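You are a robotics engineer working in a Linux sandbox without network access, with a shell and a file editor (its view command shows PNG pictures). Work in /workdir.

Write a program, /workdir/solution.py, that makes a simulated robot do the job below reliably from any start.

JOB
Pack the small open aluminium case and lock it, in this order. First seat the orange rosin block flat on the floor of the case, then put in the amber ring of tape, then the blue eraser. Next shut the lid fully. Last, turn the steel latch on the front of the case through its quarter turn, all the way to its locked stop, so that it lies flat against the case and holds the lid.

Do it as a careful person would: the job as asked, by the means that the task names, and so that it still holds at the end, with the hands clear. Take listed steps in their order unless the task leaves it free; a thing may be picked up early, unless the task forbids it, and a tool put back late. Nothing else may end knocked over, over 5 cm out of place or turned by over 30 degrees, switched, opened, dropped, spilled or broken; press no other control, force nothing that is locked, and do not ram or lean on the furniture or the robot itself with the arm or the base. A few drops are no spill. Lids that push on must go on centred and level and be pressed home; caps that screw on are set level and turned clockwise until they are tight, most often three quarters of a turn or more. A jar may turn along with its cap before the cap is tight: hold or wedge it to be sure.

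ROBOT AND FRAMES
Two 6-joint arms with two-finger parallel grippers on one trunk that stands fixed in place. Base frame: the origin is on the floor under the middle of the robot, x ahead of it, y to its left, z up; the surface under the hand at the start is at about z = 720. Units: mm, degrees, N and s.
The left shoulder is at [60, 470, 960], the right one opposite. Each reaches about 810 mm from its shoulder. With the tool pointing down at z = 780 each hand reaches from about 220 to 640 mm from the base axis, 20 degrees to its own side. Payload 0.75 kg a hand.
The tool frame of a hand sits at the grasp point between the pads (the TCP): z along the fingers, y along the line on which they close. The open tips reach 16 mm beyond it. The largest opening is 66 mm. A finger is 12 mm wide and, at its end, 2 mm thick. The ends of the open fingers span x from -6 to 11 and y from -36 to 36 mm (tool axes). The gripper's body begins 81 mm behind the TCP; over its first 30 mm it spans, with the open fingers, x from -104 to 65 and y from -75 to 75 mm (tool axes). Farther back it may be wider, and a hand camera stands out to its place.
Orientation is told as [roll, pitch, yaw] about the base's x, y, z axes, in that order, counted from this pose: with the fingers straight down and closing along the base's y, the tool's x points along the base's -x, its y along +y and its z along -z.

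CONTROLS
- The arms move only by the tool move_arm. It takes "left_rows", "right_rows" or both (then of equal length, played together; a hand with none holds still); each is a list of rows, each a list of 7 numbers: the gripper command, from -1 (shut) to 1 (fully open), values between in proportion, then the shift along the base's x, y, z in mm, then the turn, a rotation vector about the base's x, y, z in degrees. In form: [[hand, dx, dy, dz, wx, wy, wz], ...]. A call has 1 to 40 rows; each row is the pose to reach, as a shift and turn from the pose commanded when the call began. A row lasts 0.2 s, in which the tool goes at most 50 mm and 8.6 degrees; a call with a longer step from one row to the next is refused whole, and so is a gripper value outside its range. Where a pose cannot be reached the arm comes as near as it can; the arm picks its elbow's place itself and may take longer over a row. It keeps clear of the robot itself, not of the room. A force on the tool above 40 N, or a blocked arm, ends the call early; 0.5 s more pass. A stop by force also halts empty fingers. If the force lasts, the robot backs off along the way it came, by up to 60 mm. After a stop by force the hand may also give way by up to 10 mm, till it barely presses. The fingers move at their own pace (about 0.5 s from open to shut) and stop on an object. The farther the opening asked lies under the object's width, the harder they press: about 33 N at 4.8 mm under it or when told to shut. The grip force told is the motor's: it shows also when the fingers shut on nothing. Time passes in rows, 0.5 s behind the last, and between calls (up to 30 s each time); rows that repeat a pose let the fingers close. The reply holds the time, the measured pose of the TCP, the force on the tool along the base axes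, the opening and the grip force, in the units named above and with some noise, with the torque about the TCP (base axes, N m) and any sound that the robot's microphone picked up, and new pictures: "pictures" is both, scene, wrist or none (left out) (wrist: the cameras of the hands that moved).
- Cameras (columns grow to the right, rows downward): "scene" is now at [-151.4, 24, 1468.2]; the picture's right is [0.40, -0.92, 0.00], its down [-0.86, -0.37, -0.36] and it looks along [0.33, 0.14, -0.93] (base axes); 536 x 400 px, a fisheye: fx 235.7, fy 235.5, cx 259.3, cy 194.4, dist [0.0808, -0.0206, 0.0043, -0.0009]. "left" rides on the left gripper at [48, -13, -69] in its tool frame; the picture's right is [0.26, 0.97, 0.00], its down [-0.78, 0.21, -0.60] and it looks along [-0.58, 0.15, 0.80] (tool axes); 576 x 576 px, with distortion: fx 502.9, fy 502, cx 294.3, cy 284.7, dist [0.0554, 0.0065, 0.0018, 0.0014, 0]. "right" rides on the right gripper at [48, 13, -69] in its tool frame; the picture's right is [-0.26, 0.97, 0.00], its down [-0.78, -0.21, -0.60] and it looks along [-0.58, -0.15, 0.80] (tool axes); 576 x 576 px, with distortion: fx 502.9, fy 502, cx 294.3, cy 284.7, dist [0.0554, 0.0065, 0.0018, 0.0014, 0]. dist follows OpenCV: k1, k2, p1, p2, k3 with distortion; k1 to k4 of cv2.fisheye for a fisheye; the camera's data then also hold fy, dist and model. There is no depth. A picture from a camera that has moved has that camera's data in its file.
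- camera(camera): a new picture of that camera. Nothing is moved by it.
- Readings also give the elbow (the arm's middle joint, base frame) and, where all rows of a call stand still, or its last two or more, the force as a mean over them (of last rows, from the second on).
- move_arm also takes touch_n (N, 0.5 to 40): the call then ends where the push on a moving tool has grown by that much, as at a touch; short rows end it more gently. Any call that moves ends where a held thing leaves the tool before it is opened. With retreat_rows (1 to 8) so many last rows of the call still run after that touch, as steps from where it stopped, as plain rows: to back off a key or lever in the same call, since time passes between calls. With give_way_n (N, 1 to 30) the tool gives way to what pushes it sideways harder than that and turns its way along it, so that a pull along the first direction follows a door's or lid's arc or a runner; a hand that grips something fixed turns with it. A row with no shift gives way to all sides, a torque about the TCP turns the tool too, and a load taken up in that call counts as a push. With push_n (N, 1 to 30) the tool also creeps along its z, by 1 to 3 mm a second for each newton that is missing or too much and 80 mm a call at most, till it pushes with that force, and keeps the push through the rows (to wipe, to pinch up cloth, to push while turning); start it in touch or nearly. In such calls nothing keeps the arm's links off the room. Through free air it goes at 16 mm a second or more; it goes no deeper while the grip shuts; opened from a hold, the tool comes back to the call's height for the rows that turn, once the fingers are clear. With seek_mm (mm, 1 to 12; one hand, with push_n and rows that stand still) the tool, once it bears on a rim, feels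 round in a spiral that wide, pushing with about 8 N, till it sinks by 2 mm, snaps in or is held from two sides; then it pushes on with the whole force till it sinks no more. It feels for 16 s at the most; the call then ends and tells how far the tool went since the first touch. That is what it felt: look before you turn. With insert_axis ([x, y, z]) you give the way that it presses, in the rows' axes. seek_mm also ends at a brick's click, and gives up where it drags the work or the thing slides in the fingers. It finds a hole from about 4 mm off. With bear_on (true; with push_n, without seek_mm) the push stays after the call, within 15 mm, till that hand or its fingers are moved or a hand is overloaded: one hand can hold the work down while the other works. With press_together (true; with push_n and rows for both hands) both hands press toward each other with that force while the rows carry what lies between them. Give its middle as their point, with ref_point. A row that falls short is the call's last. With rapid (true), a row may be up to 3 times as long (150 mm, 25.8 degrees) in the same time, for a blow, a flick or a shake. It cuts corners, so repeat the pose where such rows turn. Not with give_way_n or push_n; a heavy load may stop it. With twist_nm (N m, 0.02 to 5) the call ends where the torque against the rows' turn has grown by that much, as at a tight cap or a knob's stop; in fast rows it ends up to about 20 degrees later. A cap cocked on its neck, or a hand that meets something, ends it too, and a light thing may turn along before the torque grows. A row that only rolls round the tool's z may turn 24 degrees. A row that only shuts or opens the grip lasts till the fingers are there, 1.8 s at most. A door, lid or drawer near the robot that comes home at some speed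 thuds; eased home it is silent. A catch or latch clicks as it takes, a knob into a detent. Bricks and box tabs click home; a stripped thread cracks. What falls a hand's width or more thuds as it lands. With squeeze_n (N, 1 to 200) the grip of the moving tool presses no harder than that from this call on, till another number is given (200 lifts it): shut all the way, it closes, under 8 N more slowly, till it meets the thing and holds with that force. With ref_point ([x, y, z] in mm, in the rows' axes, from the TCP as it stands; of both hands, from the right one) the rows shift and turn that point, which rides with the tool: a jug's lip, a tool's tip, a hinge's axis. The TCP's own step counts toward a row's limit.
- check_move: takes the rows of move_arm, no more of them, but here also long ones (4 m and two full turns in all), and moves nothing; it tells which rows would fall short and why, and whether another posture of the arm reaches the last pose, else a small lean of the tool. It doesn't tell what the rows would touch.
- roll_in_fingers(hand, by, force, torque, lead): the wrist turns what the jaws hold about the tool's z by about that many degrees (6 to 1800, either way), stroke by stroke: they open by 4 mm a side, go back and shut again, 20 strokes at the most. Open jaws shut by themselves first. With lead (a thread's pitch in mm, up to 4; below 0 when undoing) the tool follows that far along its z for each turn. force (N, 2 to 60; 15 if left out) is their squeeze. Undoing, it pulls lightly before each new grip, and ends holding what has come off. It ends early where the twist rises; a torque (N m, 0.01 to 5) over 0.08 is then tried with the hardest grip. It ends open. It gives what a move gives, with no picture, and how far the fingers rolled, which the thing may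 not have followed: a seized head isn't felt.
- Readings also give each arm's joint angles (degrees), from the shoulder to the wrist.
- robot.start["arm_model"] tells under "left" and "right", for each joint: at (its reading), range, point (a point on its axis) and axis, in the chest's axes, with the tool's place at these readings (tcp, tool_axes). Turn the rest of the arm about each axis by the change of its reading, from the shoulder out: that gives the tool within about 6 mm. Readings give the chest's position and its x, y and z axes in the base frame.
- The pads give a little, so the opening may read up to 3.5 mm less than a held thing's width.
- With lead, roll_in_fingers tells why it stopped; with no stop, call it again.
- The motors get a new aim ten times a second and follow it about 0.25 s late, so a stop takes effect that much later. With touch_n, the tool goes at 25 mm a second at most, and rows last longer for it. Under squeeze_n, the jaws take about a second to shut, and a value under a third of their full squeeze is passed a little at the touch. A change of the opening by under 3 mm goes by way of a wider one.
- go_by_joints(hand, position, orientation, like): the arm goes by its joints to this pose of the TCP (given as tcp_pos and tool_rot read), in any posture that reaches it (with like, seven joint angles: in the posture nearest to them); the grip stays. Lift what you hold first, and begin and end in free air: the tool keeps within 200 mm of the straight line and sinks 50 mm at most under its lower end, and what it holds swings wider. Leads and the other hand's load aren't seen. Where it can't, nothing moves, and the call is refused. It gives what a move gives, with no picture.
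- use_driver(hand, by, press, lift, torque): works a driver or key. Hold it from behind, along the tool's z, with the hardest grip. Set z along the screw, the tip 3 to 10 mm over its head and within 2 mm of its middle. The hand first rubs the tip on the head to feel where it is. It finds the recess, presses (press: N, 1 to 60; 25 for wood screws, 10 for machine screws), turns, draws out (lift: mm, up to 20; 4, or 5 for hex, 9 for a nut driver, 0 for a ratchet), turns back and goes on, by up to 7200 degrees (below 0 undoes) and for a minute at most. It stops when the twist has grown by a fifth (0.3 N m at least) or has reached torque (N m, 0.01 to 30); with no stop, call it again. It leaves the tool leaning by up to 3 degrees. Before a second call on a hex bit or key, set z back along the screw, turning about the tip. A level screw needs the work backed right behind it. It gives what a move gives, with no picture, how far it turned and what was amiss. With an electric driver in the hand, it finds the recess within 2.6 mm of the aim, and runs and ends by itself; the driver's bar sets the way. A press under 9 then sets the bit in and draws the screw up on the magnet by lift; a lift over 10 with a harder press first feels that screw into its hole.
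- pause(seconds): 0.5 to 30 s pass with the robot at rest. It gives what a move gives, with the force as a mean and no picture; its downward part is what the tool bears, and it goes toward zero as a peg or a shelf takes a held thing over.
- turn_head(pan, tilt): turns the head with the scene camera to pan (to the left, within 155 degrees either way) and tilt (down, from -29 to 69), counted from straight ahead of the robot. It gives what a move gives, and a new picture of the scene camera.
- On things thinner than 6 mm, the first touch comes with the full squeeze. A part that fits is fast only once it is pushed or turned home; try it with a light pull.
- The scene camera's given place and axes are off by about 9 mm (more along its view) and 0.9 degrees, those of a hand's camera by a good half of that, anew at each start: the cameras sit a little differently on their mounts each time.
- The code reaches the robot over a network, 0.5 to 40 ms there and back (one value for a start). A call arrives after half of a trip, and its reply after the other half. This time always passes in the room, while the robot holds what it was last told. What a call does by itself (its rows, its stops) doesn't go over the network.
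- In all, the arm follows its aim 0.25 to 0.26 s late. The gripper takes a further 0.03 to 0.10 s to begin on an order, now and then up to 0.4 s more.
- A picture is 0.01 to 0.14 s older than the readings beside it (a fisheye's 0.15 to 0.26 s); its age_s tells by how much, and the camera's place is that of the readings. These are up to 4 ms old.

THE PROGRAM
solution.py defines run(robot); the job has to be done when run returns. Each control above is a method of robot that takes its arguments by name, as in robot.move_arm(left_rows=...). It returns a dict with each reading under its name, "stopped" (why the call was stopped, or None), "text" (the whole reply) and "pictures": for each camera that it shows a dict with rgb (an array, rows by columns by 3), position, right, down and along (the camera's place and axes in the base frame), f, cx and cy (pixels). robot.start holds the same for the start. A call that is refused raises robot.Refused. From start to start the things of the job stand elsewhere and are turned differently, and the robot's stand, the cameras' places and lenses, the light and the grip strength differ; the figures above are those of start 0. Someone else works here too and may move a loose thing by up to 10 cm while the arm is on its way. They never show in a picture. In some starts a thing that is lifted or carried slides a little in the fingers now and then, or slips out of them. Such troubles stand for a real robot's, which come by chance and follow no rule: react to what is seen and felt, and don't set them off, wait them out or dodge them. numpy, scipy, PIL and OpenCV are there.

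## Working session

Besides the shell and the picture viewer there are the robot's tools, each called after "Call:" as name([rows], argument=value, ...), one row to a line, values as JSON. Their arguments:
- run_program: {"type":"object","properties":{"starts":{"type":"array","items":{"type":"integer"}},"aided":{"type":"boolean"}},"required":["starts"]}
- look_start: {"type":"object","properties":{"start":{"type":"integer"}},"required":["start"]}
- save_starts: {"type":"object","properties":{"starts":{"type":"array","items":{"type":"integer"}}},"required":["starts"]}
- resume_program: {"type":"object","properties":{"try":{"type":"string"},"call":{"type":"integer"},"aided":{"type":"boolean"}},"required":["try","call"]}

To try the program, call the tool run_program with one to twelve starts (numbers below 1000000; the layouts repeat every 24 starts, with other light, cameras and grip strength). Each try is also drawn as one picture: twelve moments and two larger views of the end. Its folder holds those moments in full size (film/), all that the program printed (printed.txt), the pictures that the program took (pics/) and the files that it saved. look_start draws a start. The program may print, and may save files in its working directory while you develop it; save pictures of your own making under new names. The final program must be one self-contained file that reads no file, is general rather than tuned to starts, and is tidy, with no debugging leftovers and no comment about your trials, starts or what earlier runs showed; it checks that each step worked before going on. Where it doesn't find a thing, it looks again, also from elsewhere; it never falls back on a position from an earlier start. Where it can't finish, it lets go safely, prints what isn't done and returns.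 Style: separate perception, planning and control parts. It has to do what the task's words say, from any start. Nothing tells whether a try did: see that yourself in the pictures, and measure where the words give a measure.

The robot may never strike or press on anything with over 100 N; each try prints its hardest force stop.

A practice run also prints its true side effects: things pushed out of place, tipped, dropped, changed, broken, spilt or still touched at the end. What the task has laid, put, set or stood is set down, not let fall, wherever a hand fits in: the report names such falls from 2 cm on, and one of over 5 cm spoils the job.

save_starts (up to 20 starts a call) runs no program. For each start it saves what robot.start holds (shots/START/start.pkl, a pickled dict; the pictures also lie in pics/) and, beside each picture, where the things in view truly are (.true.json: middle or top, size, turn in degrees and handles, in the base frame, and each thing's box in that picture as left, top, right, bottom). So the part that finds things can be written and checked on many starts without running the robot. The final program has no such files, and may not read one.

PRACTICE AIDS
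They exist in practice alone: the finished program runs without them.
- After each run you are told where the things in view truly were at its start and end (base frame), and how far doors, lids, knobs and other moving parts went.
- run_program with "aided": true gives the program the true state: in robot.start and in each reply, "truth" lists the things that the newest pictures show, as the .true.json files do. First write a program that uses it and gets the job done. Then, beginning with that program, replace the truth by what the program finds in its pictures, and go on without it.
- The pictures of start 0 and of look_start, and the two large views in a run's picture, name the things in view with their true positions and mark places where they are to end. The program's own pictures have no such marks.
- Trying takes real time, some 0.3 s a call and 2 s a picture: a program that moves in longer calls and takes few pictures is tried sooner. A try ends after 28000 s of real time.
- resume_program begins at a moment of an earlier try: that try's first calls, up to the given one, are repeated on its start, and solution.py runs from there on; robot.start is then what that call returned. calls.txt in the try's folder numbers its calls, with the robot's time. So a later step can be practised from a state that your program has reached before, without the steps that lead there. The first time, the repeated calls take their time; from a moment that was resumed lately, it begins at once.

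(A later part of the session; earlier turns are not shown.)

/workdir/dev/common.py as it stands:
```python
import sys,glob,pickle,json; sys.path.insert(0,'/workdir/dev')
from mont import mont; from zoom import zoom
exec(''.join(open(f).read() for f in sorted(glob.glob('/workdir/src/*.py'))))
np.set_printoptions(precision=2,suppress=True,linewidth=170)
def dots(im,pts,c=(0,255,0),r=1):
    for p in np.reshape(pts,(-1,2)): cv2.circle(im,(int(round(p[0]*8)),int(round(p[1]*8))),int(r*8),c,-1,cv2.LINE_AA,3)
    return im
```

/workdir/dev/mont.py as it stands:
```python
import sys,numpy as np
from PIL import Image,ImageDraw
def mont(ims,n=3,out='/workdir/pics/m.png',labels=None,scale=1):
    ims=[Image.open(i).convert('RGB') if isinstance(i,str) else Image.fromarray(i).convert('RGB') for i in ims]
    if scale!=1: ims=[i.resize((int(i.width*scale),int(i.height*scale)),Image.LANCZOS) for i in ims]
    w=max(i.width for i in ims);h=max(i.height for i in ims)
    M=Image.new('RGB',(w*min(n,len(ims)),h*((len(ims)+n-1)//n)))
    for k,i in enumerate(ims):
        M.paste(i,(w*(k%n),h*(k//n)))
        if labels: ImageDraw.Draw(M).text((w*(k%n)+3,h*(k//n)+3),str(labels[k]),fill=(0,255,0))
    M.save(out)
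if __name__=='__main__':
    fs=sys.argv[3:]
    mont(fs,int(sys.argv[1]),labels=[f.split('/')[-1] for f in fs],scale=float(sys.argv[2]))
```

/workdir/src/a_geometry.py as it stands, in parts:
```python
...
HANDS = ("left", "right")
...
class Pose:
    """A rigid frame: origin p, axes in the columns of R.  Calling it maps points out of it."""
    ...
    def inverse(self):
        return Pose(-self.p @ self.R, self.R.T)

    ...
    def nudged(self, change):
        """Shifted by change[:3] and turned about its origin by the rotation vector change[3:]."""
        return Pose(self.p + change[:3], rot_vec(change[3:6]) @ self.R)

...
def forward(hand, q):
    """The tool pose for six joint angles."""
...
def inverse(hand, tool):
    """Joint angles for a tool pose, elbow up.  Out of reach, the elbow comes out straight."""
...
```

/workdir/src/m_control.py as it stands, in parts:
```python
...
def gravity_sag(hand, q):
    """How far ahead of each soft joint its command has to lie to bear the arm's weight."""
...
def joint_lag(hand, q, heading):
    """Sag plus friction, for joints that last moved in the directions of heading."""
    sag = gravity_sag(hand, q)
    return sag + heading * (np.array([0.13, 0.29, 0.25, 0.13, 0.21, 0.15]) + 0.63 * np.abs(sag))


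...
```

Call:
resume_program(try="runs/007_start0", call=22, aided=true)

```text
start 0: the program ran to its end; ended at 75 s after 30 calls; force stops 0; side effects: none; picture: runs/008_start0/film.png
truly, at the start (base frame, mm): rosin block middle [426.0, -242.0, 728.0], turned 169.0 degrees; parts case top [470.0, 0.0, 723.0], turned -90.0 degrees; amber tape roll middle [271.0, -17.0, 726.0], turned 30.0 degrees; blue eraser middle [267.0, 97.0, 724.0], turned -7.0 degrees; parts case lid middle [537.0, 0.0, 805.0], turned to 100.0 degrees (shut 0.0, open 100.0); parts case latch middle [415.0, 0.0, 743.0], turned to 80.0 degrees (shut 0.0, open 80.0); parts case handle middle [554.0, 0.0, 817.0], turned to 0.0 degrees (shut 0.0, open 178.0); aluminium parts case middle [470.0, 0.0, 745.0], turned -90.0 degrees; navy curtain middle [574.0, -482.0, 1033.0], its own corners [[554.0, -649.0, 153.0], [583.0, -308.0, 154.0], [587.0, -305.0, 1910.0], [569.0, -650.0, 1910.0]], 2% lying open
truly, at the end (base frame, mm): rosin block middle [426.0, -242.0, 728.0], turned 169.0 degrees; amber tape roll middle [271.0, -17.0, 726.0], turned 30.0 degrees; blue eraser middle [267.0, 97.0, 724.0], turned -7.0 degrees; parts case lid middle [470.0, 0.0, 792.0], turned to -0.0 degrees (shut 0.0, open 100.0); parts case latch middle [427.0, 1.0, 756.0], turned to 0.1 degrees (shut 0.0, open 80.0); parts case handle middle [454.0, 1.0, 806.0], turned to -0.0 degrees (shut 0.0, open 178.0); aluminium parts case middle [470.0, 0.0, 745.0], turned -91.0 degrees; glass screen guard middle [602.0, 171.0, 720.0], turned 142.0 degrees; sealed cleaner tin middle [679.0, 73.0, 788.0], turned 83.0 degrees; repair book cover middle [595.0, 338.0, 734.0], turned to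 -0.0 degrees (shut 0.0, open 180.0); repair book middle [595.0, 338.0, 727.0], turned 86.0 degrees; white wiping rag middle [693.0, 213.0, 724.0], its own corners [[693.0, 114.0, 721.0], [629.0, 206.0, 721.0], [696.0, 307.0, 721.0], [631.0, 221.0, 723.0]], 58% lying open; phone display middle [727.0, 67.0, 792.0], turned 173.0 degrees; nipper handle middle [737.0, 140.0, 728.0], turned to -0.0 degrees (shut 0.0, open 28.0); steel parts dish middle [540.0, 455.0, 728.0], turned 90.0 degrees; black flex board middle [758.0, 136.0, 721.0], turned 90.0 degrees
truly, parts that move: parts case lid turns from 0 (shut) to 100 (open) degrees: 100 at the start, -0 to 100 on the way, -0 at the end; parts case latch turns from 0 (shut) to 80 (open) degrees: 80 at the start, 0.1 to 80 on the way, 0.1 at the end; parts case handle turns from 0 (shut) to 178 (open) degrees: 0 at the start, 0 to 0.9 on the way, -0 at the end; repair book cover turns from 0 (shut) to 180 (open) degrees: -0 at the start, -0 to -0 on the way, -0 at the end; nipper handle turns from 0 (shut) to 28 (open) degrees: -0 at the start, -0 to -0 on the way, -0 at the end
 [('lid', -0.0), ('latch', 80.0), ([469.0, 0.0, 745.0], -90.0, 0)] []
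[-0.6  0.5  1.2] [('lid', -0.0), ('latch', 80.0), ([469.0, 0.0, 745.0], -90.0, 0)] []
[-4.8 -2.  -8. ] [('lid', -0.0), ('latch', 79.8), ([469.0, 0.0, 745.0], -90.0, 0)] []
[-3.1 -1.  -5.9] [('lid', -0.0), ('latch', 60.3), ([470.0, 0.0, 745.0], -91.0, 0)] []
[ -4.3  -1.8 -10.2] [('lid', -0.0), ('latch', 52.8), ([470.0, 0.0, 745.0], -91.0, 0)] []
[-2.6 -1.4 -6.8] [('lid', -0.0), ('latch', 34.7), ([470.0, 0.0, 745.0], -91.0, 0)] []
[-3.8 -3.2 -9.1] [('lid', -0.0), ('latch', 28.1), ([470.0, 0.0, 745.0], -91.0, 0)] []
[-2.9 -3.7 -8.6] [('lid', -0.0), ('latch', 17.3), ([470.0, 0.0, 745.0], -91.0, 0)] []
[-2.8 -2.5 -5.4] [('lid', -0.0), ('latch', 0.1), ([470.0, 0.0, 745.0], -91.0, 0)] ['heard: click']
 [('lid', -0.0), ('latch', 0.1), ([470.0, 0.0, 745.0], -91.0, 0)] []
```

```bash
cd /workdir; D=$(ls -d runs/*|tail -1); python3 dev/mont.py 6 0.5 $(ls $D/pics/*.png | grep -v /000_ | tail -12)
```

```text
(no output)
```

View /workdir/pics/m.png

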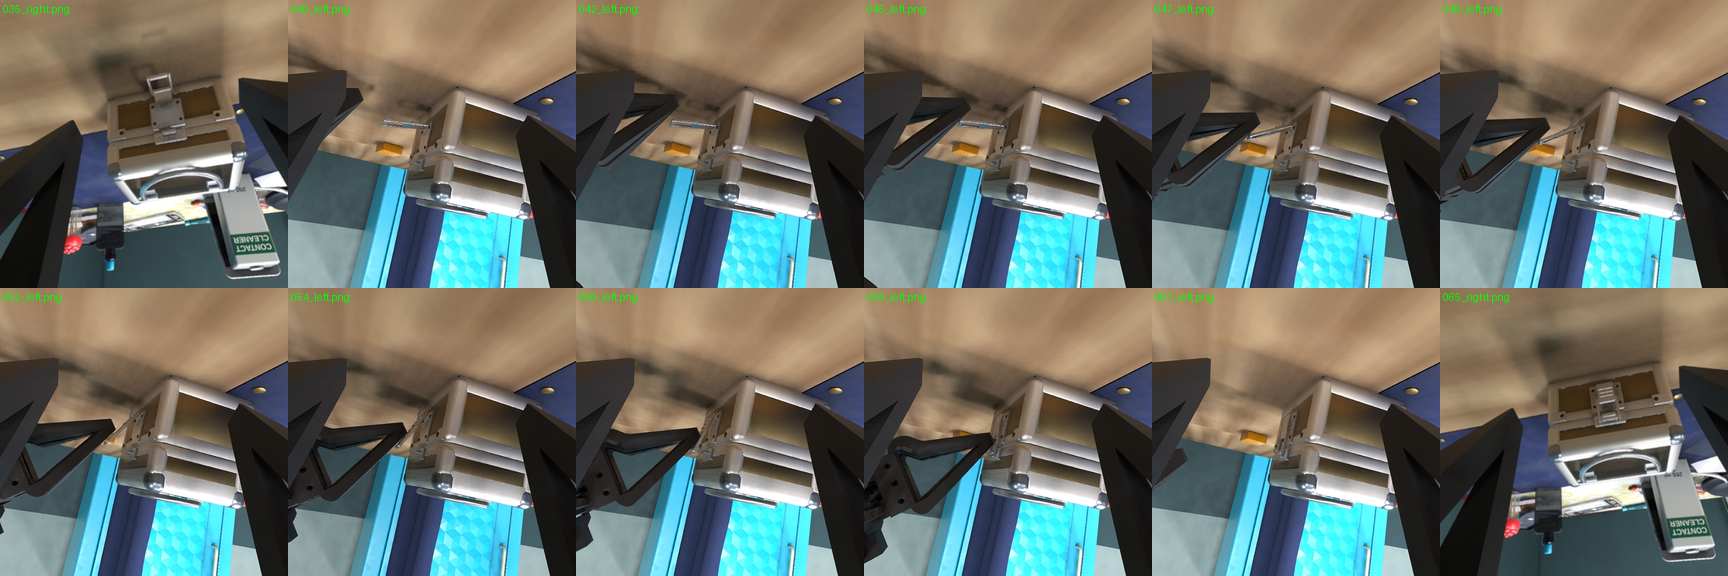

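```bash
cd /workdir; cat > dev/l1.py <<'E'
from common import *
h=sys.argv[1];L=sum([pickle.load(open(D+'/log.pkl','rb')) for D in sys.argv[2:]],[])
st=pickle.load(open('shots/0/start.pkl','rb'))
Q=lambda r: inverse(h,Pose(r[h+'_tcp_pos'],forward(h,np.delete(r[h+'_joint angles'],2)).R))
q=Q(st);C=forward(h,q+joint_lag(h,q,0))
for c,a,r in L:
    if h+'_rows' in a:
        rows=np.array(a[h+'_rows']);qs=np.array([inverse(h,C)]+[inverse(h,C.nudged(w[1:])) for w in rows]);C=C.nudged(rows[-1][1:]);qn=Q(r)
        sag=gravity_sag(h,qn);print(len(rows),'dq',(qn-q)[:3],'dcmd',(qs[-1]-qs[0])[:3],'lag-sag',(qs[-1]-qn-sag)[:3],'band',(joint_lag(h,qn,1)-sag)[1:3],r[h+'_ft_force']);q=qn
E
python3 dev/l1.py right runs/007_start0 runs/008_start0
```

```text
3 dq [-0.01 -0.02  0.  ] dcmd [0. 0. 0.] lag-sag [ 0.01  0.02 -0.  ] band [1.   0.46] [0.6, 2.2, 2.2]
25 dq [-26.02  16.07  22.15] dcmd [-26.45  16.74  22.28] lag-sag [-0.42  0.77  0.09] band [1.05 0.43] [4.3, 2.1, 5.1]
14 dq [  0.34  22.84 -32.55] dcmd [  0.78  22.91 -33.94] lag-sag [ 0.01  1.19 -1.27] band [1.28 0.45] [-20.3, -8.2, 4.1]
17 dq [  4.78   5.64 -10.8 ] dcmd [  4.83   5.5  -10.49] lag-sag [ 0.06  1.13 -0.94] band [1.33 0.46] [-19.1, -12.0, 3.9]
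9 dq [ 0.73 -3.96  7.02] dcmd [ 1.11 -6.05  8.6 ] lag-sag [ 0.44 -1.    0.62] band [1.3  0.46] [22.5, 9.4, -4.5]
6 dq [ 1.53 -1.87  5.5 ] dcmd [ 1.23 -2.37  5.36] lag-sag [ 0.14 -1.54  0.46] band [1.27 0.45] [18.6, 9.3, -8.5]
6 dq [ 0.73 -3.24  4.32] dcmd [ 0.59 -3.17  4.33] lag-sag [-0.   -1.51  0.47] band [1.24 0.45] [19.2, 10.1, -7.0]
6 dq [ 0.82 -2.46  4.31] dcmd [ 0.79 -2.37  4.19] lag-sag [-0.03 -1.45  0.35] band [1.22 0.45] [18.8, 11.2, -7.2]
6 dq [ 0.9  -2.09  4.09] dcmd [ 0.96 -1.89  3.84] lag-sag [ 0.03 -1.29  0.09] band [1.2  0.44] [16.9, 9.3, -7.8]
6 dq [ 1.25 -1.05  3.29] dcmd [ 1.1  -1.08  3.52] lag-sag [-0.13 -1.35  0.3 ] band [1.18 0.44] [16.4, 10.2, -7.2]
6 dq [ 0.62 -0.82  3.55] dcmd [ 0.94 -0.8   3.79] lag-sag [ 0.19 -1.37  0.52] band [1.15 0.43] [13.9, 10.0, -7.7]
8 dq [-1.94 -8.75  2.77] dcmd [-2.59 -8.66  2.8 ] lag-sag [-0.46 -1.34  0.58] band [1.11 0.45] [13.3, 11.3, -7.3]
22 dq [ 24.7   -2.2  -15.23] dcmd [ 25.25  -1.93 -16.08] lag-sag [ 0.09 -1.   -0.25] band [1.16 0.46] [-1.6, -3.2, -6.5]
3 dq [ 0.03  0.01 -0.14] dcmd [0. 0. 0.] lag-sag [ 0.07 -1.01 -0.11] band [1.16 0.46] [-0.7, -2.1, -5.4]
12 dq [ 7.2  13.28 -7.4 ] dcmd [ 7.19 15.   -7.91] lag-sag [ 0.06  0.86 -0.64] band [1.25 0.45] [-9.3, -17.7, 2.5]
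3 dq [ 0.01  0.19 -0.4 ] dcmd [0. 0. 0.] lag-sag [ 0.04  0.67 -0.25] band [1.25 0.45] [-6.1, -14.8, 2.0]
9 dq [8.15 6.71 9.79] dcmd [ 8.25  6.7  11.07] lag-sag [0.14 0.61 0.99] band [1.23 0.42] [2.5, 3.7, 4.8]
8 dq [-1.29  8.42 -3.92] dcmd [-1.34  8.27 -4.67] lag-sag [0.08 0.5  0.22] band [1.24 0.41] [-5.8, -14.9, 6.4]
8 dq [-2.44  1.26 -1.81] dcmd [-2.6   1.28 -1.79] lag-sag [-0.08  0.54  0.24] band [1.25 0.41] [-7.1, -17.0, 7.7]
7 dq [-0.6  -0.16 -0.45] dcmd [-0.86 -2.44 -0.28] lag-sag [-0.33 -1.74  0.41] band [1.26 0.41] [-1.1, -1.1, -6.7]
7 dq [-0.28 -1.43  0.52] dcmd [-0.21 -1.29  1.  ] lag-sag [-0.26 -1.6   0.9 ] band [1.26 0.42] [5.5, 16.5, -10.2]
7 dq [-0.43 -0.44 -0.45] dcmd [-0.43 -0.88 -0.76] lag-sag [-0.26 -2.04  0.59] band [1.26 0.42] [-2.1, -4.5, -7.8]
6 dq [-0.6  -0.82 -0.17] dcmd [-0.53 -0.53 -0.36] lag-sag [-0.19 -1.74  0.42] band [1.26 0.42] [-1.1, 2.0, -7.9]
6 dq [-0.56 -0.23 -0.31] dcmd [-0.52 -0.24 -0.48] lag-sag [-0.16 -1.75  0.24] band [1.26 0.42] [-1.5, -2.3, -7.3]
6 dq [-0.56 -0.03 -0.26] dcmd [-0.52  0.03 -0.59] lag-sag [-0.12 -1.69 -0.08] band [1.26 0.42] [-1.8, -2.8, -8.0]
6 dq [-0.57 -0.07 -0.84] dcmd [-0.52  0.31 -0.7 ] lag-sag [-0.07 -1.3   0.07] band [1.27 0.43] [-1.1, -2.6, -5.5]
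10 dq [ 7.28 -7.5   8.67] dcmd [ 7.63 -7.62  9.5 ] lag-sag [ 0.28 -1.5   0.89] band [1.22 0.42] [6.4, 17.2, -8.9]
3 dq [0.16 0.01 0.21] dcmd [0. 0. 0.] lag-sag [ 0.12 -1.51  0.68] band [1.22 0.42] [3.0, 5.3, -6.9]
9 dq [ -8.14  -6.77 -10.16] dcmd [ -8.35  -6.69 -11.1 ] lag-sag [-0.09 -1.39 -0.21] band [1.25 0.45] [-2.7, -2.9, -8.5]
```

```bash
cd /workdir; cat > dev/i1.py <<'E'
from common import *
C={'rosin block':[],'amber tape roll':[],'blue eraser':[]}
for s in range(28):
    l=pickle.load(open(f'shots/{s}/start.pkl','rb'))
    for h in HANDS:
        for t in json.load(open(f'shots/{s}/pics/000_{h}.true.json'))['things']:
            b=t.get('box')
            if t['name'] in C and b and min(b)>3 and max(b)<572:
                im=np.pad(l['pictures'][h]['rgb'],((60,60),(60,60),(0,0)));x,y=(b[0]+b[2])//2,(b[1]+b[3])//2
                C[t['name']].append(im[y:y+120,x:x+120])
ims=[]
import matplotlib
E
sed -i '$d' dev/i1.py; cat >> dev/i1.py <<'E'
for n,c in C.items():
    c=(c+[c[0]*0]*14)[:14];ims+=c
    for im in c:
        f=cv2.GaussianBlur(im.astype('f4'),(0,0),1);s=(f[...,0]-f[...,2])/(f.max(2)+8)
        ims.append(cv2.applyColorMap((np.floor(abs(s)*10)*28).astype('u1'),cv2.COLORMAP_TURBO)[...,::-1])
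ims+=[np.ascontiguousarray(cv2.applyColorMap(np.full((120,120),k*28,'u1'),cv2.COLORMAP_TURBO)[...,::-1]) for k in range(10)]
mont(ims,14,labels=['']*84+[k/10 for k in range(10)])
E
python3 dev/i1.py
```

```text
(no output)
```

View /workdir/pics/m.png

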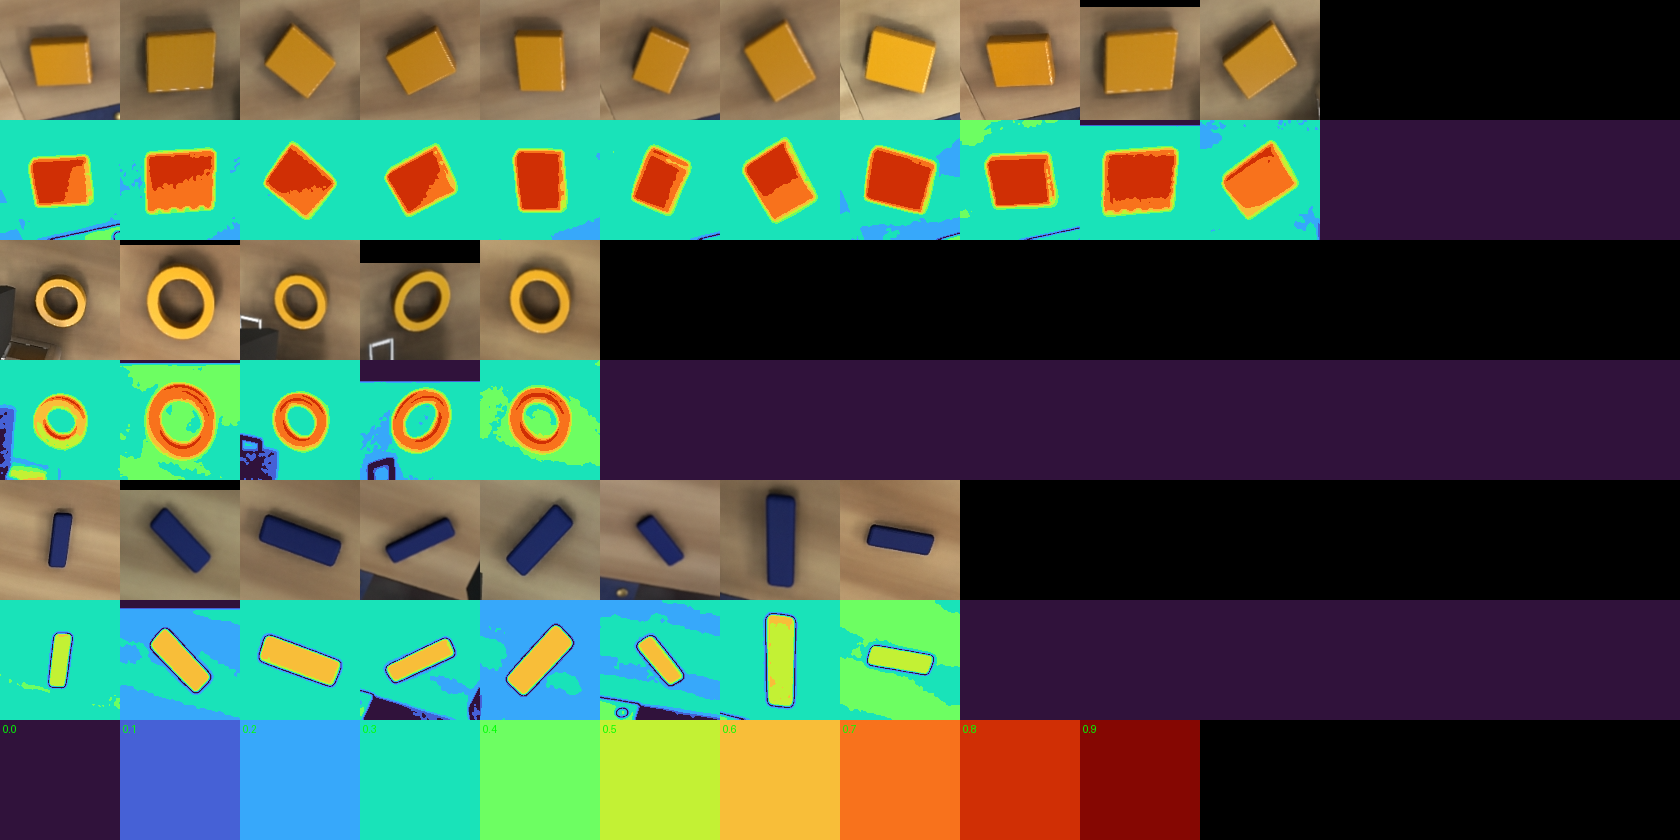

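```bash
cd /workdir && ls -la . src dev runs | head -120 && cat src/a_geometry.py src/b_view.py
```

```text
.:
total 64
drwxr-xr-x  8 agent agent  4096 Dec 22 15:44 .
drwxr-xr-x 22 root  root   4096 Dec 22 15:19 ..
drwxr-xr-x  2 agent agent  4096 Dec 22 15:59 dev
drwxr-xr-x  2 agent agent  4096 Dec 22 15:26 pics
drwxr-xr-x 11 agent agent  4096 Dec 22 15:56 runs
drwxr-xr-x 30 agent agent  4096 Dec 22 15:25 shots
-rw-r--r--  1 agent agent 25579 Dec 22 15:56 solution.py
drwxr-xr-x  2 agent agent  4096 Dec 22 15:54 src
drwxr-xr-x  3 agent agent  4096 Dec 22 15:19 start0
-rw-r--r--  1 agent agent   436 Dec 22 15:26 summ.py

dev:
total 43908
drwxr-xr-x 2 agent agent     4096 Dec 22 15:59 .
drwxr-xr-x 8 agent agent     4096 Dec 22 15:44 ..
-rw-r--r-- 1 agent agent      506 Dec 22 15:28 a1.py
-rw-r--r-- 1 agent agent     1662 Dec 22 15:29 a2.py
-rw-r--r-- 1 agent agent     1271 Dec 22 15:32 a3.py
-rw-r--r-- 1 agent agent      389 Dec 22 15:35 a4.py
-rw-r--r-- 1 agent agent      570 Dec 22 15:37 a5.py
-rw-r--r-- 1 agent agent      602 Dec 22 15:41 a6.py
-rw-r--r-- 1 agent agent     1466 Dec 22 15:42 a7.py
-rw-r--r-- 1 agent agent      335 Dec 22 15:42 a8.py
-rw-r--r-- 1 agent agent     1244 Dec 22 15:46 c1.py
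-rw-r--r-- 1 agent agent     3162 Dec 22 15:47 c2.py
-rw-r--r-- 1 agent agent      860 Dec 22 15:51 c3.py
-rw-r--r-- 1 agent agent      415 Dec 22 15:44 common.py
-rw-r--r-- 1 agent agent      599 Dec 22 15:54 dbg0.py
-rw-r--r-- 1 agent agent      862 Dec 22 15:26 e1.py
-rw-r--r-- 1 agent agent      503 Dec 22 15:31 e2.py
-rw-r--r-- 1 agent agent      966 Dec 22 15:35 e3.py
-rw-r--r-- 1 agent agent     1396 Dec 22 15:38 e4.py
-rw-r--r-- 1 agent agent      710 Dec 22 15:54 e5.py
-rw-r--r-- 1 agent agent      905 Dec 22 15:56 e6.py
-rw-r--r-- 1 agent agent     1940 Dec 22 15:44 f1.py
-rw-r--r-- 1 agent agent      908 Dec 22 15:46 f2.py
-rw-r--r-- 1 agent agent     7711 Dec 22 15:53 fits.pkl
-rw-r--r-- 1 agent agent      964 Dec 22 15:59 i1.py
-rw-r--r-- 1 agent agent      641 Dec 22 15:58 l1.py
-rw-r--r-- 1 agent agent      778 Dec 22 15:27 mont.py
-rw-r--r-- 1 agent agent 44834618 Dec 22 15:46 views.pkl
-rw-r--r-- 1 agent agent     4998 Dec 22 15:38 xlib.py
-rw-r--r-- 1 agent agent      556 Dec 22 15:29 zoom.py

runs:
total 44
drwxr-xr-x 11 agent agent 4096 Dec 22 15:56 .
drwxr-xr-x  8 agent agent 4096 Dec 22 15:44 ..
drwxr-xr-x  4 agent agent 4096 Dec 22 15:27 003_start0
drwxr-xr-x  4 agent agent 4096 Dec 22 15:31 004_start0
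drwxr-xr-x  4 agent agent 4096 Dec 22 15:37 005_start0
drwxr-xr-x  4 agent agent 4096 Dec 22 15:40 006_start1
drwxr-xr-x  4 agent agent 4096 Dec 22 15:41 006_start13
drwxr-xr-x  4 agent agent 4096 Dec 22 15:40 006_start7
drwxr-xr-x  4 agent agent 4096 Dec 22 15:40 006_start9
drwxr-xr-x  4 agent agent 4096 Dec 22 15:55 007_start0
drwxr-xr-x  4 agent agent 4096 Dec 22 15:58 008_start0

src:
total 44
drwxr-xr-x 2 agent agent 4096 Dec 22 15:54 .
drwxr-xr-x 8 agent agent 4096 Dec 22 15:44 ..
-rw-r--r-- 1 agent agent 5591 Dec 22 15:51 a_geometry.py
-rw-r--r-- 1 agent agent 7027 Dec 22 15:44 b_view.py
-rw-r--r-- 1 agent agent 1632 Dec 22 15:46 c_fingers.py
-rw-r--r-- 1 agent agent 2908 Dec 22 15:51 d_case.py
-rw-r--r-- 1 agent agent  908 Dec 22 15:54 k_plan.py
-rw-r--r-- 1 agent agent 6009 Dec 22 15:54 m_control.py
"""Packs the rosin, the tape and the eraser into the aluminium case, shuts it and locks it.

Parts: geometry, perception, planning, control, job.  Units are mm, degrees and N.
"""
import itertools
from dataclasses import dataclass, replace

import cv2
import numpy as np
from scipy.optimize import least_squares
from scipy.spatial.transform import Rotation

# ======================================================================================
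# Geometry: frames, the arms' kinematics and the shapes of the things
# ======================================================================================

HANDS = ("left", "right")
SIDE = {"left": 1.0, "right": -1.0}
TABLE_Z = 720.0
UP = np.array([0.0, 0.0, 1.0])
POINTING_DOWN = np.diag([-1.0, 1.0, -1.0])
TIP = np.array([2.5, 0.0, 16.0])  # middle between the finger ends, in the tool frame
FULL_OPENING = 66.0

UPPER_ARM, UPPER_ARM_CRANK, FOREARM, WRIST_TO_TCP = 305.94, 11.31, 300.0, 199.8


def rot_x(angle):
    c, s = np.cos(np.radians(angle)), np.sin(np.radians(angle))
    return np.array([[1, 0, 0], [0, c, -s], [0, s, c]])


def rot_y(angle):
    c, s = np.cos(np.radians(angle)), np.sin(np.radians(angle))
    return np.array([[c, 0, s], [0, 1, 0], [-s, 0, c]])


def rot_z(angle):
    c, s = np.cos(np.radians(angle)), np.sin(np.radians(angle))
    return np.array([[c, -s, 0], [s, c, 0], [0, 0, 1]])


def rot_vec(vector):
    return cv2.Rodrigues(np.radians(np.asarray(vector, float)))[0]


def turn_of(matrix):
    return Rotation.from_matrix(matrix).as_rotvec(degrees=True)


def norm(vectors):
    return np.linalg.norm(vectors, axis=-1)


def unit(vectors):
    vectors = np.asarray(vectors, float)
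    return vectors / np.maximum(norm(vectors), 1e-9)[..., None]


def wrap(angle, period=360.0):
    return (angle + period / 2) % period - period / 2


class Pose:
    """A rigid frame: origin p, axes in the columns of R.  Calling it maps points out of it."""

    def __init__(self, p=(0, 0, 0), R=None):
        self.p = np.array(p, float)
        self.R = np.eye(3) if R is None else np.array(R, float)

    def __call__(self, points):
        return np.asarray(points, float) @ self.R.T + self.p

    def __matmul__(self, other):
        return Pose(self(other.p), self.R @ other.R)

    def inverse(self):
        return Pose(-self.p @ self.R, self.R.T)

    def local(self, points):
        return (np.asarray(points, float) - self.p) @ self.R

    def shifted(self, shift):
        return Pose(self.p + shift, self.R)

    def nudged(self, change):
        """Shifted by change[:3] and turned about its origin by the rotation vector change[3:]."""
        return Pose(self.p + change[:3], rot_vec(change[3:6]) @ self.R)

    @property
    def yaw(self):
        return np.degrees(np.arctan2(self.R[1, 0] - self.R[0, 1], self.R[0, 0] + self.R[1, 1]))

    @property
    def tilt(self):
        return np.degrees(np.arccos(np.clip(self.R[2, 2], -1, 1)))


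def tool_at(tip, R):
    """The tool pose with the axes R whose finger ends are at tip."""
    return Pose(np.asarray(tip, float) - R @ TIP, R)


def shoulder(hand):
    return np.array([60.0, 470.0 * SIDE[hand], 960.0])


def forward(hand, q):
    """The tool pose for six joint angles."""
    s = -SIDE[hand]
    waist = rot_z(s * q[0])
    forearm = waist @ rot_y(q[1] + q[2])
    R = forearm @ rot_z(s * q[3]) @ rot_y(q[4]) @ rot_z(s * q[5])
    elbow = shoulder(hand) + waist @ rot_y(q[1] + UPPER_ARM_CRANK)[:, 2] * UPPER_ARM
    return Pose(elbow + forearm[:, 2] * FOREARM + R[:, 2] * WRIST_TO_TCP, R)


def inverse(hand, tool):
    """Joint angles for a tool pose, elbow up.  Out of reach, the elbow comes out straight."""
    s = -SIDE[hand]
    wrist = tool.p - tool.R[:, 2] * WRIST_TO_TCP - shoulder(hand)
    waist = np.degrees(np.arctan2(wrist[1], wrist[0]))
    cos_bend = (wrist @ wrist - UPPER_ARM ** 2 - FOREARM ** 2) / (2 * UPPER_ARM * FOREARM)
    bend = np.arccos(np.clip(cos_bend, -1, 1))
    upper = np.degrees(np.arctan2(norm(wrist[:2]), wrist[2])
                       - np.arctan2(FOREARM * np.sin(bend), UPPER_ARM + FOREARM * np.cos(bend)))
    bend = np.degrees(bend)
    M = (rot_z(waist) @ rot_y(upper + bend)).T @ tool.R
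    roll, pitch, spin = np.degrees([np.arctan2(M[1, 2], M[0, 2]),
                                    np.arccos(np.clip(M[2, 2], -1, 1)),
                                    np.arctan2(M[2, 1], -M[2, 0])])
    return np.array([s * waist, upper - UPPER_ARM_CRANK, bend + UPPER_ARM_CRANK,
                     s * roll, pitch, s * spin])


def finger_hull(side, opening):
    """Corners of one wedge-shaped finger in the tool frame."""
    sections = [(16.0, -2.4, 7.4, 0.1, 1.7), (-28.0, -18.0, 16.5, 4.4, 21.5),
                (-43.0, -23.5, 28.5, 5.9, 25.5), (-54.0, -21.0, 26.0, 7.0, 26.0)]
    return np.array([[x, side * (opening / 2 + y), z] for z, x0, x1, y0, y1 in sections
                     for x in (x0, x1) for y in (y0, y1)])


# The case's frame lies under its middle: x from the latch to the hinge, z up.
CASE_HALF = np.array([38.0, 54.0])
CASE_WALL, CASE_FLOOR, CASE_RIM = 3.0, 3.0, 50.0
LID_HINGE, LID_OPEN, LID_THICKNESS = np.array([39.0, 0.0, 50.0]), 100.0, 32.0
LATCH_PIVOT, LATCH_OPEN = np.array([-41.0, 0.0, 22.0]), 80.0


def hinged(pivot, angle):
    return Pose(pivot, rot_y(angle)) @ Pose(-pivot)


def lid_frame(angle):
    """Maps points of the shut lid to where they are at an opening angle."""
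    return hinged(LID_HINGE, angle)


def latch_frame(angle):
    """Maps points of the locked latch to where they are at an opening angle."""
    return hinged(LATCH_PIVOT, -angle)


# ======================================================================================
# Perception
# ======================================================================================

def sample(image, pixels):
    """Bilinear values of an image at pixels of shape (rows, columns, 2)."""
    return cv2.remap(image, pixels.astype(np.float32), None, cv2.INTER_LINEAR,
                     borderMode=cv2.BORDER_REPLICATE)


def camera_pose(picture):
    axes = np.array([picture["right"], picture["down"], picture["along"]], float).T
    return Pose(picture["position"], Rotation.from_matrix(axes).as_matrix())


def nominal_mount(hand):
    """Where a hand's camera is meant to sit, in the tool frame."""
    s = SIDE[hand]
    right = unit([0.256 * s, 0.9667, 0.0])
    down = unit(np.cross([-0.5768, 0.1527 * s, 0.8025], right))
    return Pose([48.0, -12.7 * s, -69.0], np.array([right, down, np.cross(right, down)]).T)


class HandView:
    """An undistorted picture of a hand camera, with the tool pose that was read for it."""

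    def __init__(self, hand, picture, opening, mount_shift):
        self.focal = np.array([picture["f"], picture["fy"]])
        self.centre = np.array([picture["cx"], picture["cy"]])
        matrix = np.array([[self.focal[0], 0, self.centre[0]],
                           [0, self.focal[1], self.centre[1]], [0, 0, 1]])
        self.size = np.array(picture["rgb"].shape[1::-1])
        source, _ = cv2.initUndistortRectifyMap(matrix, np.array(picture["dist"], float), None,
                                                matrix, tuple(self.size), cv2.CV_32FC2)
        self.rgb = sample(np.asarray(picture["rgb"], np.float32), source)
        self.valid = ((source > 1) & (source < self.size - 2)).all(axis=2)
        self.log = np.log(cv2.GaussianBlur(self.rgb, (0, 0), 0.7) + 25.0)
        self.hand, self.opening = hand, opening
        self.tool = camera_pose(picture) @ nominal_mount(hand).inverse()
        self.mount = nominal_mount(hand).shifted(mount_shift)

    def project(self, points):
        """Pixels of points that are given in the tool frame."""
        seen = self.mount.local(points)
        return seen[..., :2] / np.maximum(seen[..., 2:], 1.0) * self.focal + self.centre

    def ray(self, pixel):
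        """Direction through a pixel, in the tool frame."""
        return self.mount.R @ unit(np.append((np.asarray(pixel) - self.centre) / self.focal, 1.0))

    def within(self, mask, pixels):
        index = np.clip(np.rint(pixels).astype(int), 0, self.size - 1)
        return mask[index[..., 1], index[..., 0]] & (np.abs(index - pixels) < 1).all(axis=-1)


class Edges:
    """Points along straight model edges.  Each edge is (start, end, bright): bright is a
    direction toward the side that looks brighter, or None where either side may."""

    def __init__(self, segments, spacing):
        rows = []
        for index, (start, end, bright) in enumerate(segments):
            start, end = np.array(start, float), np.array(end, float)
            count = max(3, int(norm(end - start) / spacing))
            rows += [(start + (end - start) * (i + 0.5) / count, unit(end - start),
                      np.zeros(3) if bright is None else bright, index) for i in range(count)]
        self.points, self.along, self.bright, self.segment = map(np.array, zip(*rows))

    def seen(self, view, pose):
        """Pixels and normals (toward the bright side) of the model at a pose in the tool frame."""
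        pixels = view.project(pose(self.points))
        along = unit(view.project(pose(self.points + self.along)) - pixels)
        normals = along[:, ::-1] * [1, -1]
        to_bright = view.project(pose(self.points + self.bright)) - pixels
        return pixels, normals * np.where((normals * to_bright).sum(1) < 0, -1, 1)[:, None]

    def contrast(self, step):
        """Edge strength from colour steps of shape (points, any, 3)."""
        signed = self.bright.any(axis=1)[:, None]
        return np.where(signed, step.mean(axis=-1), np.sqrt((step ** 2).mean(axis=-1)))


def search_edges(view, edges, poses, usable, reach, stride):
    """Slides the model over the picture, for each of the poses; returns the best matches."""
    shifts = np.arange(-reach, reach + 1, stride)
    shifts = np.stack(np.meshgrid(shifts, shifts), -1).reshape(-1, 2)
    soft = cv2.GaussianBlur(view.log, (0, 0), 0.4 * stride)
    matches = []
    for pose in poses:
        pixels, normals = edges.seen(view, pose)
        at, across = pixels[:, None] + shifts, 0.8 * stride * normals[:, None]
        strength = edges.contrast(sample(soft, at + across) - sample(soft, at - across))
        score = (np.tanh(strength / 0.5) * view.within(usable, at)).mean(axis=0)
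        middle = pose(edges.points.mean(axis=0))
        distance = norm(middle - view.mount.p)
        target = view.mount.p + distance * view.ray(view.project(middle) + shifts[score.argmax()])
        matches.append((score.max(), pose.shifted(target - middle)))
    return [pose for _, pose in sorted(matches, key=lambda match: -match[0])]


def snap_edges(view, edges, pose, usable, reach):
    """For each model point the best picture edge along its normal: pixel, normal, weight."""
    pixels, normals = edges.seen(view, pose)
    steps = np.arange(-reach - 1.5, reach + 1.6, 0.5)
    profile = sample(view.log, pixels[:, None] + normals[:, None] * steps[:, None])
    strength, steps = edges.contrast(profile[:, 4:] - profile[:, :-4]), steps[2:-2]
    before, here, after = strength[:, :-2], strength[:, 1:-1], strength[:, 2:]
    peaks = np.where((here >= before) & (here >= after), np.maximum(here, 0), 0)
    rows, best = np.arange(len(pixels)), (peaks / (1 + (steps[1:-1] / reach) ** 2)).argmax(axis=1)
    before, here, after = before[rows, best], here[rows, best], after[rows, best]
    finer = np.clip(0.25 * (after - before) / np.maximum(2 * here - before - after, 1e-6), -1, 1)
    found = pixels + normals * (steps[best + 1] + finer)[:, None]
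    weight = np.clip((peaks[rows, best] - 0.03) / 0.15, 0, 1)
    return found, normals, weight * (view.within(usable, pixels) & view.within(usable, found))


def fit_edges(view, edges, pose, usable, prior, reaches=(7, 5, 3, 2)):
    """Refines a pose on the picture's edges; prior(pose) gives further residuals.
    Returns the pose and, per point, how well it lies on an edge (0 to 1)."""
    for reach in reaches:
        found, normals, weight = snap_edges(view, edges, pose, usable, reach)

        def misses(candidate):
            return ((view.project(candidate(edges.points)) - found) * normals).sum(axis=1)

        def residuals(change):
            candidate = pose.nudged(change)
            miss = misses(candidate)
            softened = miss / (1 + (miss / (0.3 * reach)) ** 2) ** 0.35
            return np.concatenate([0.4 * np.sqrt(weight) * softened, prior(candidate)])

        pose = pose.nudged(least_squares(residuals, np.zeros(6), max_nfev=15).x)
    return pose, weight * np.exp(-0.5 * (misses(pose) / 0.9) ** 2)
```

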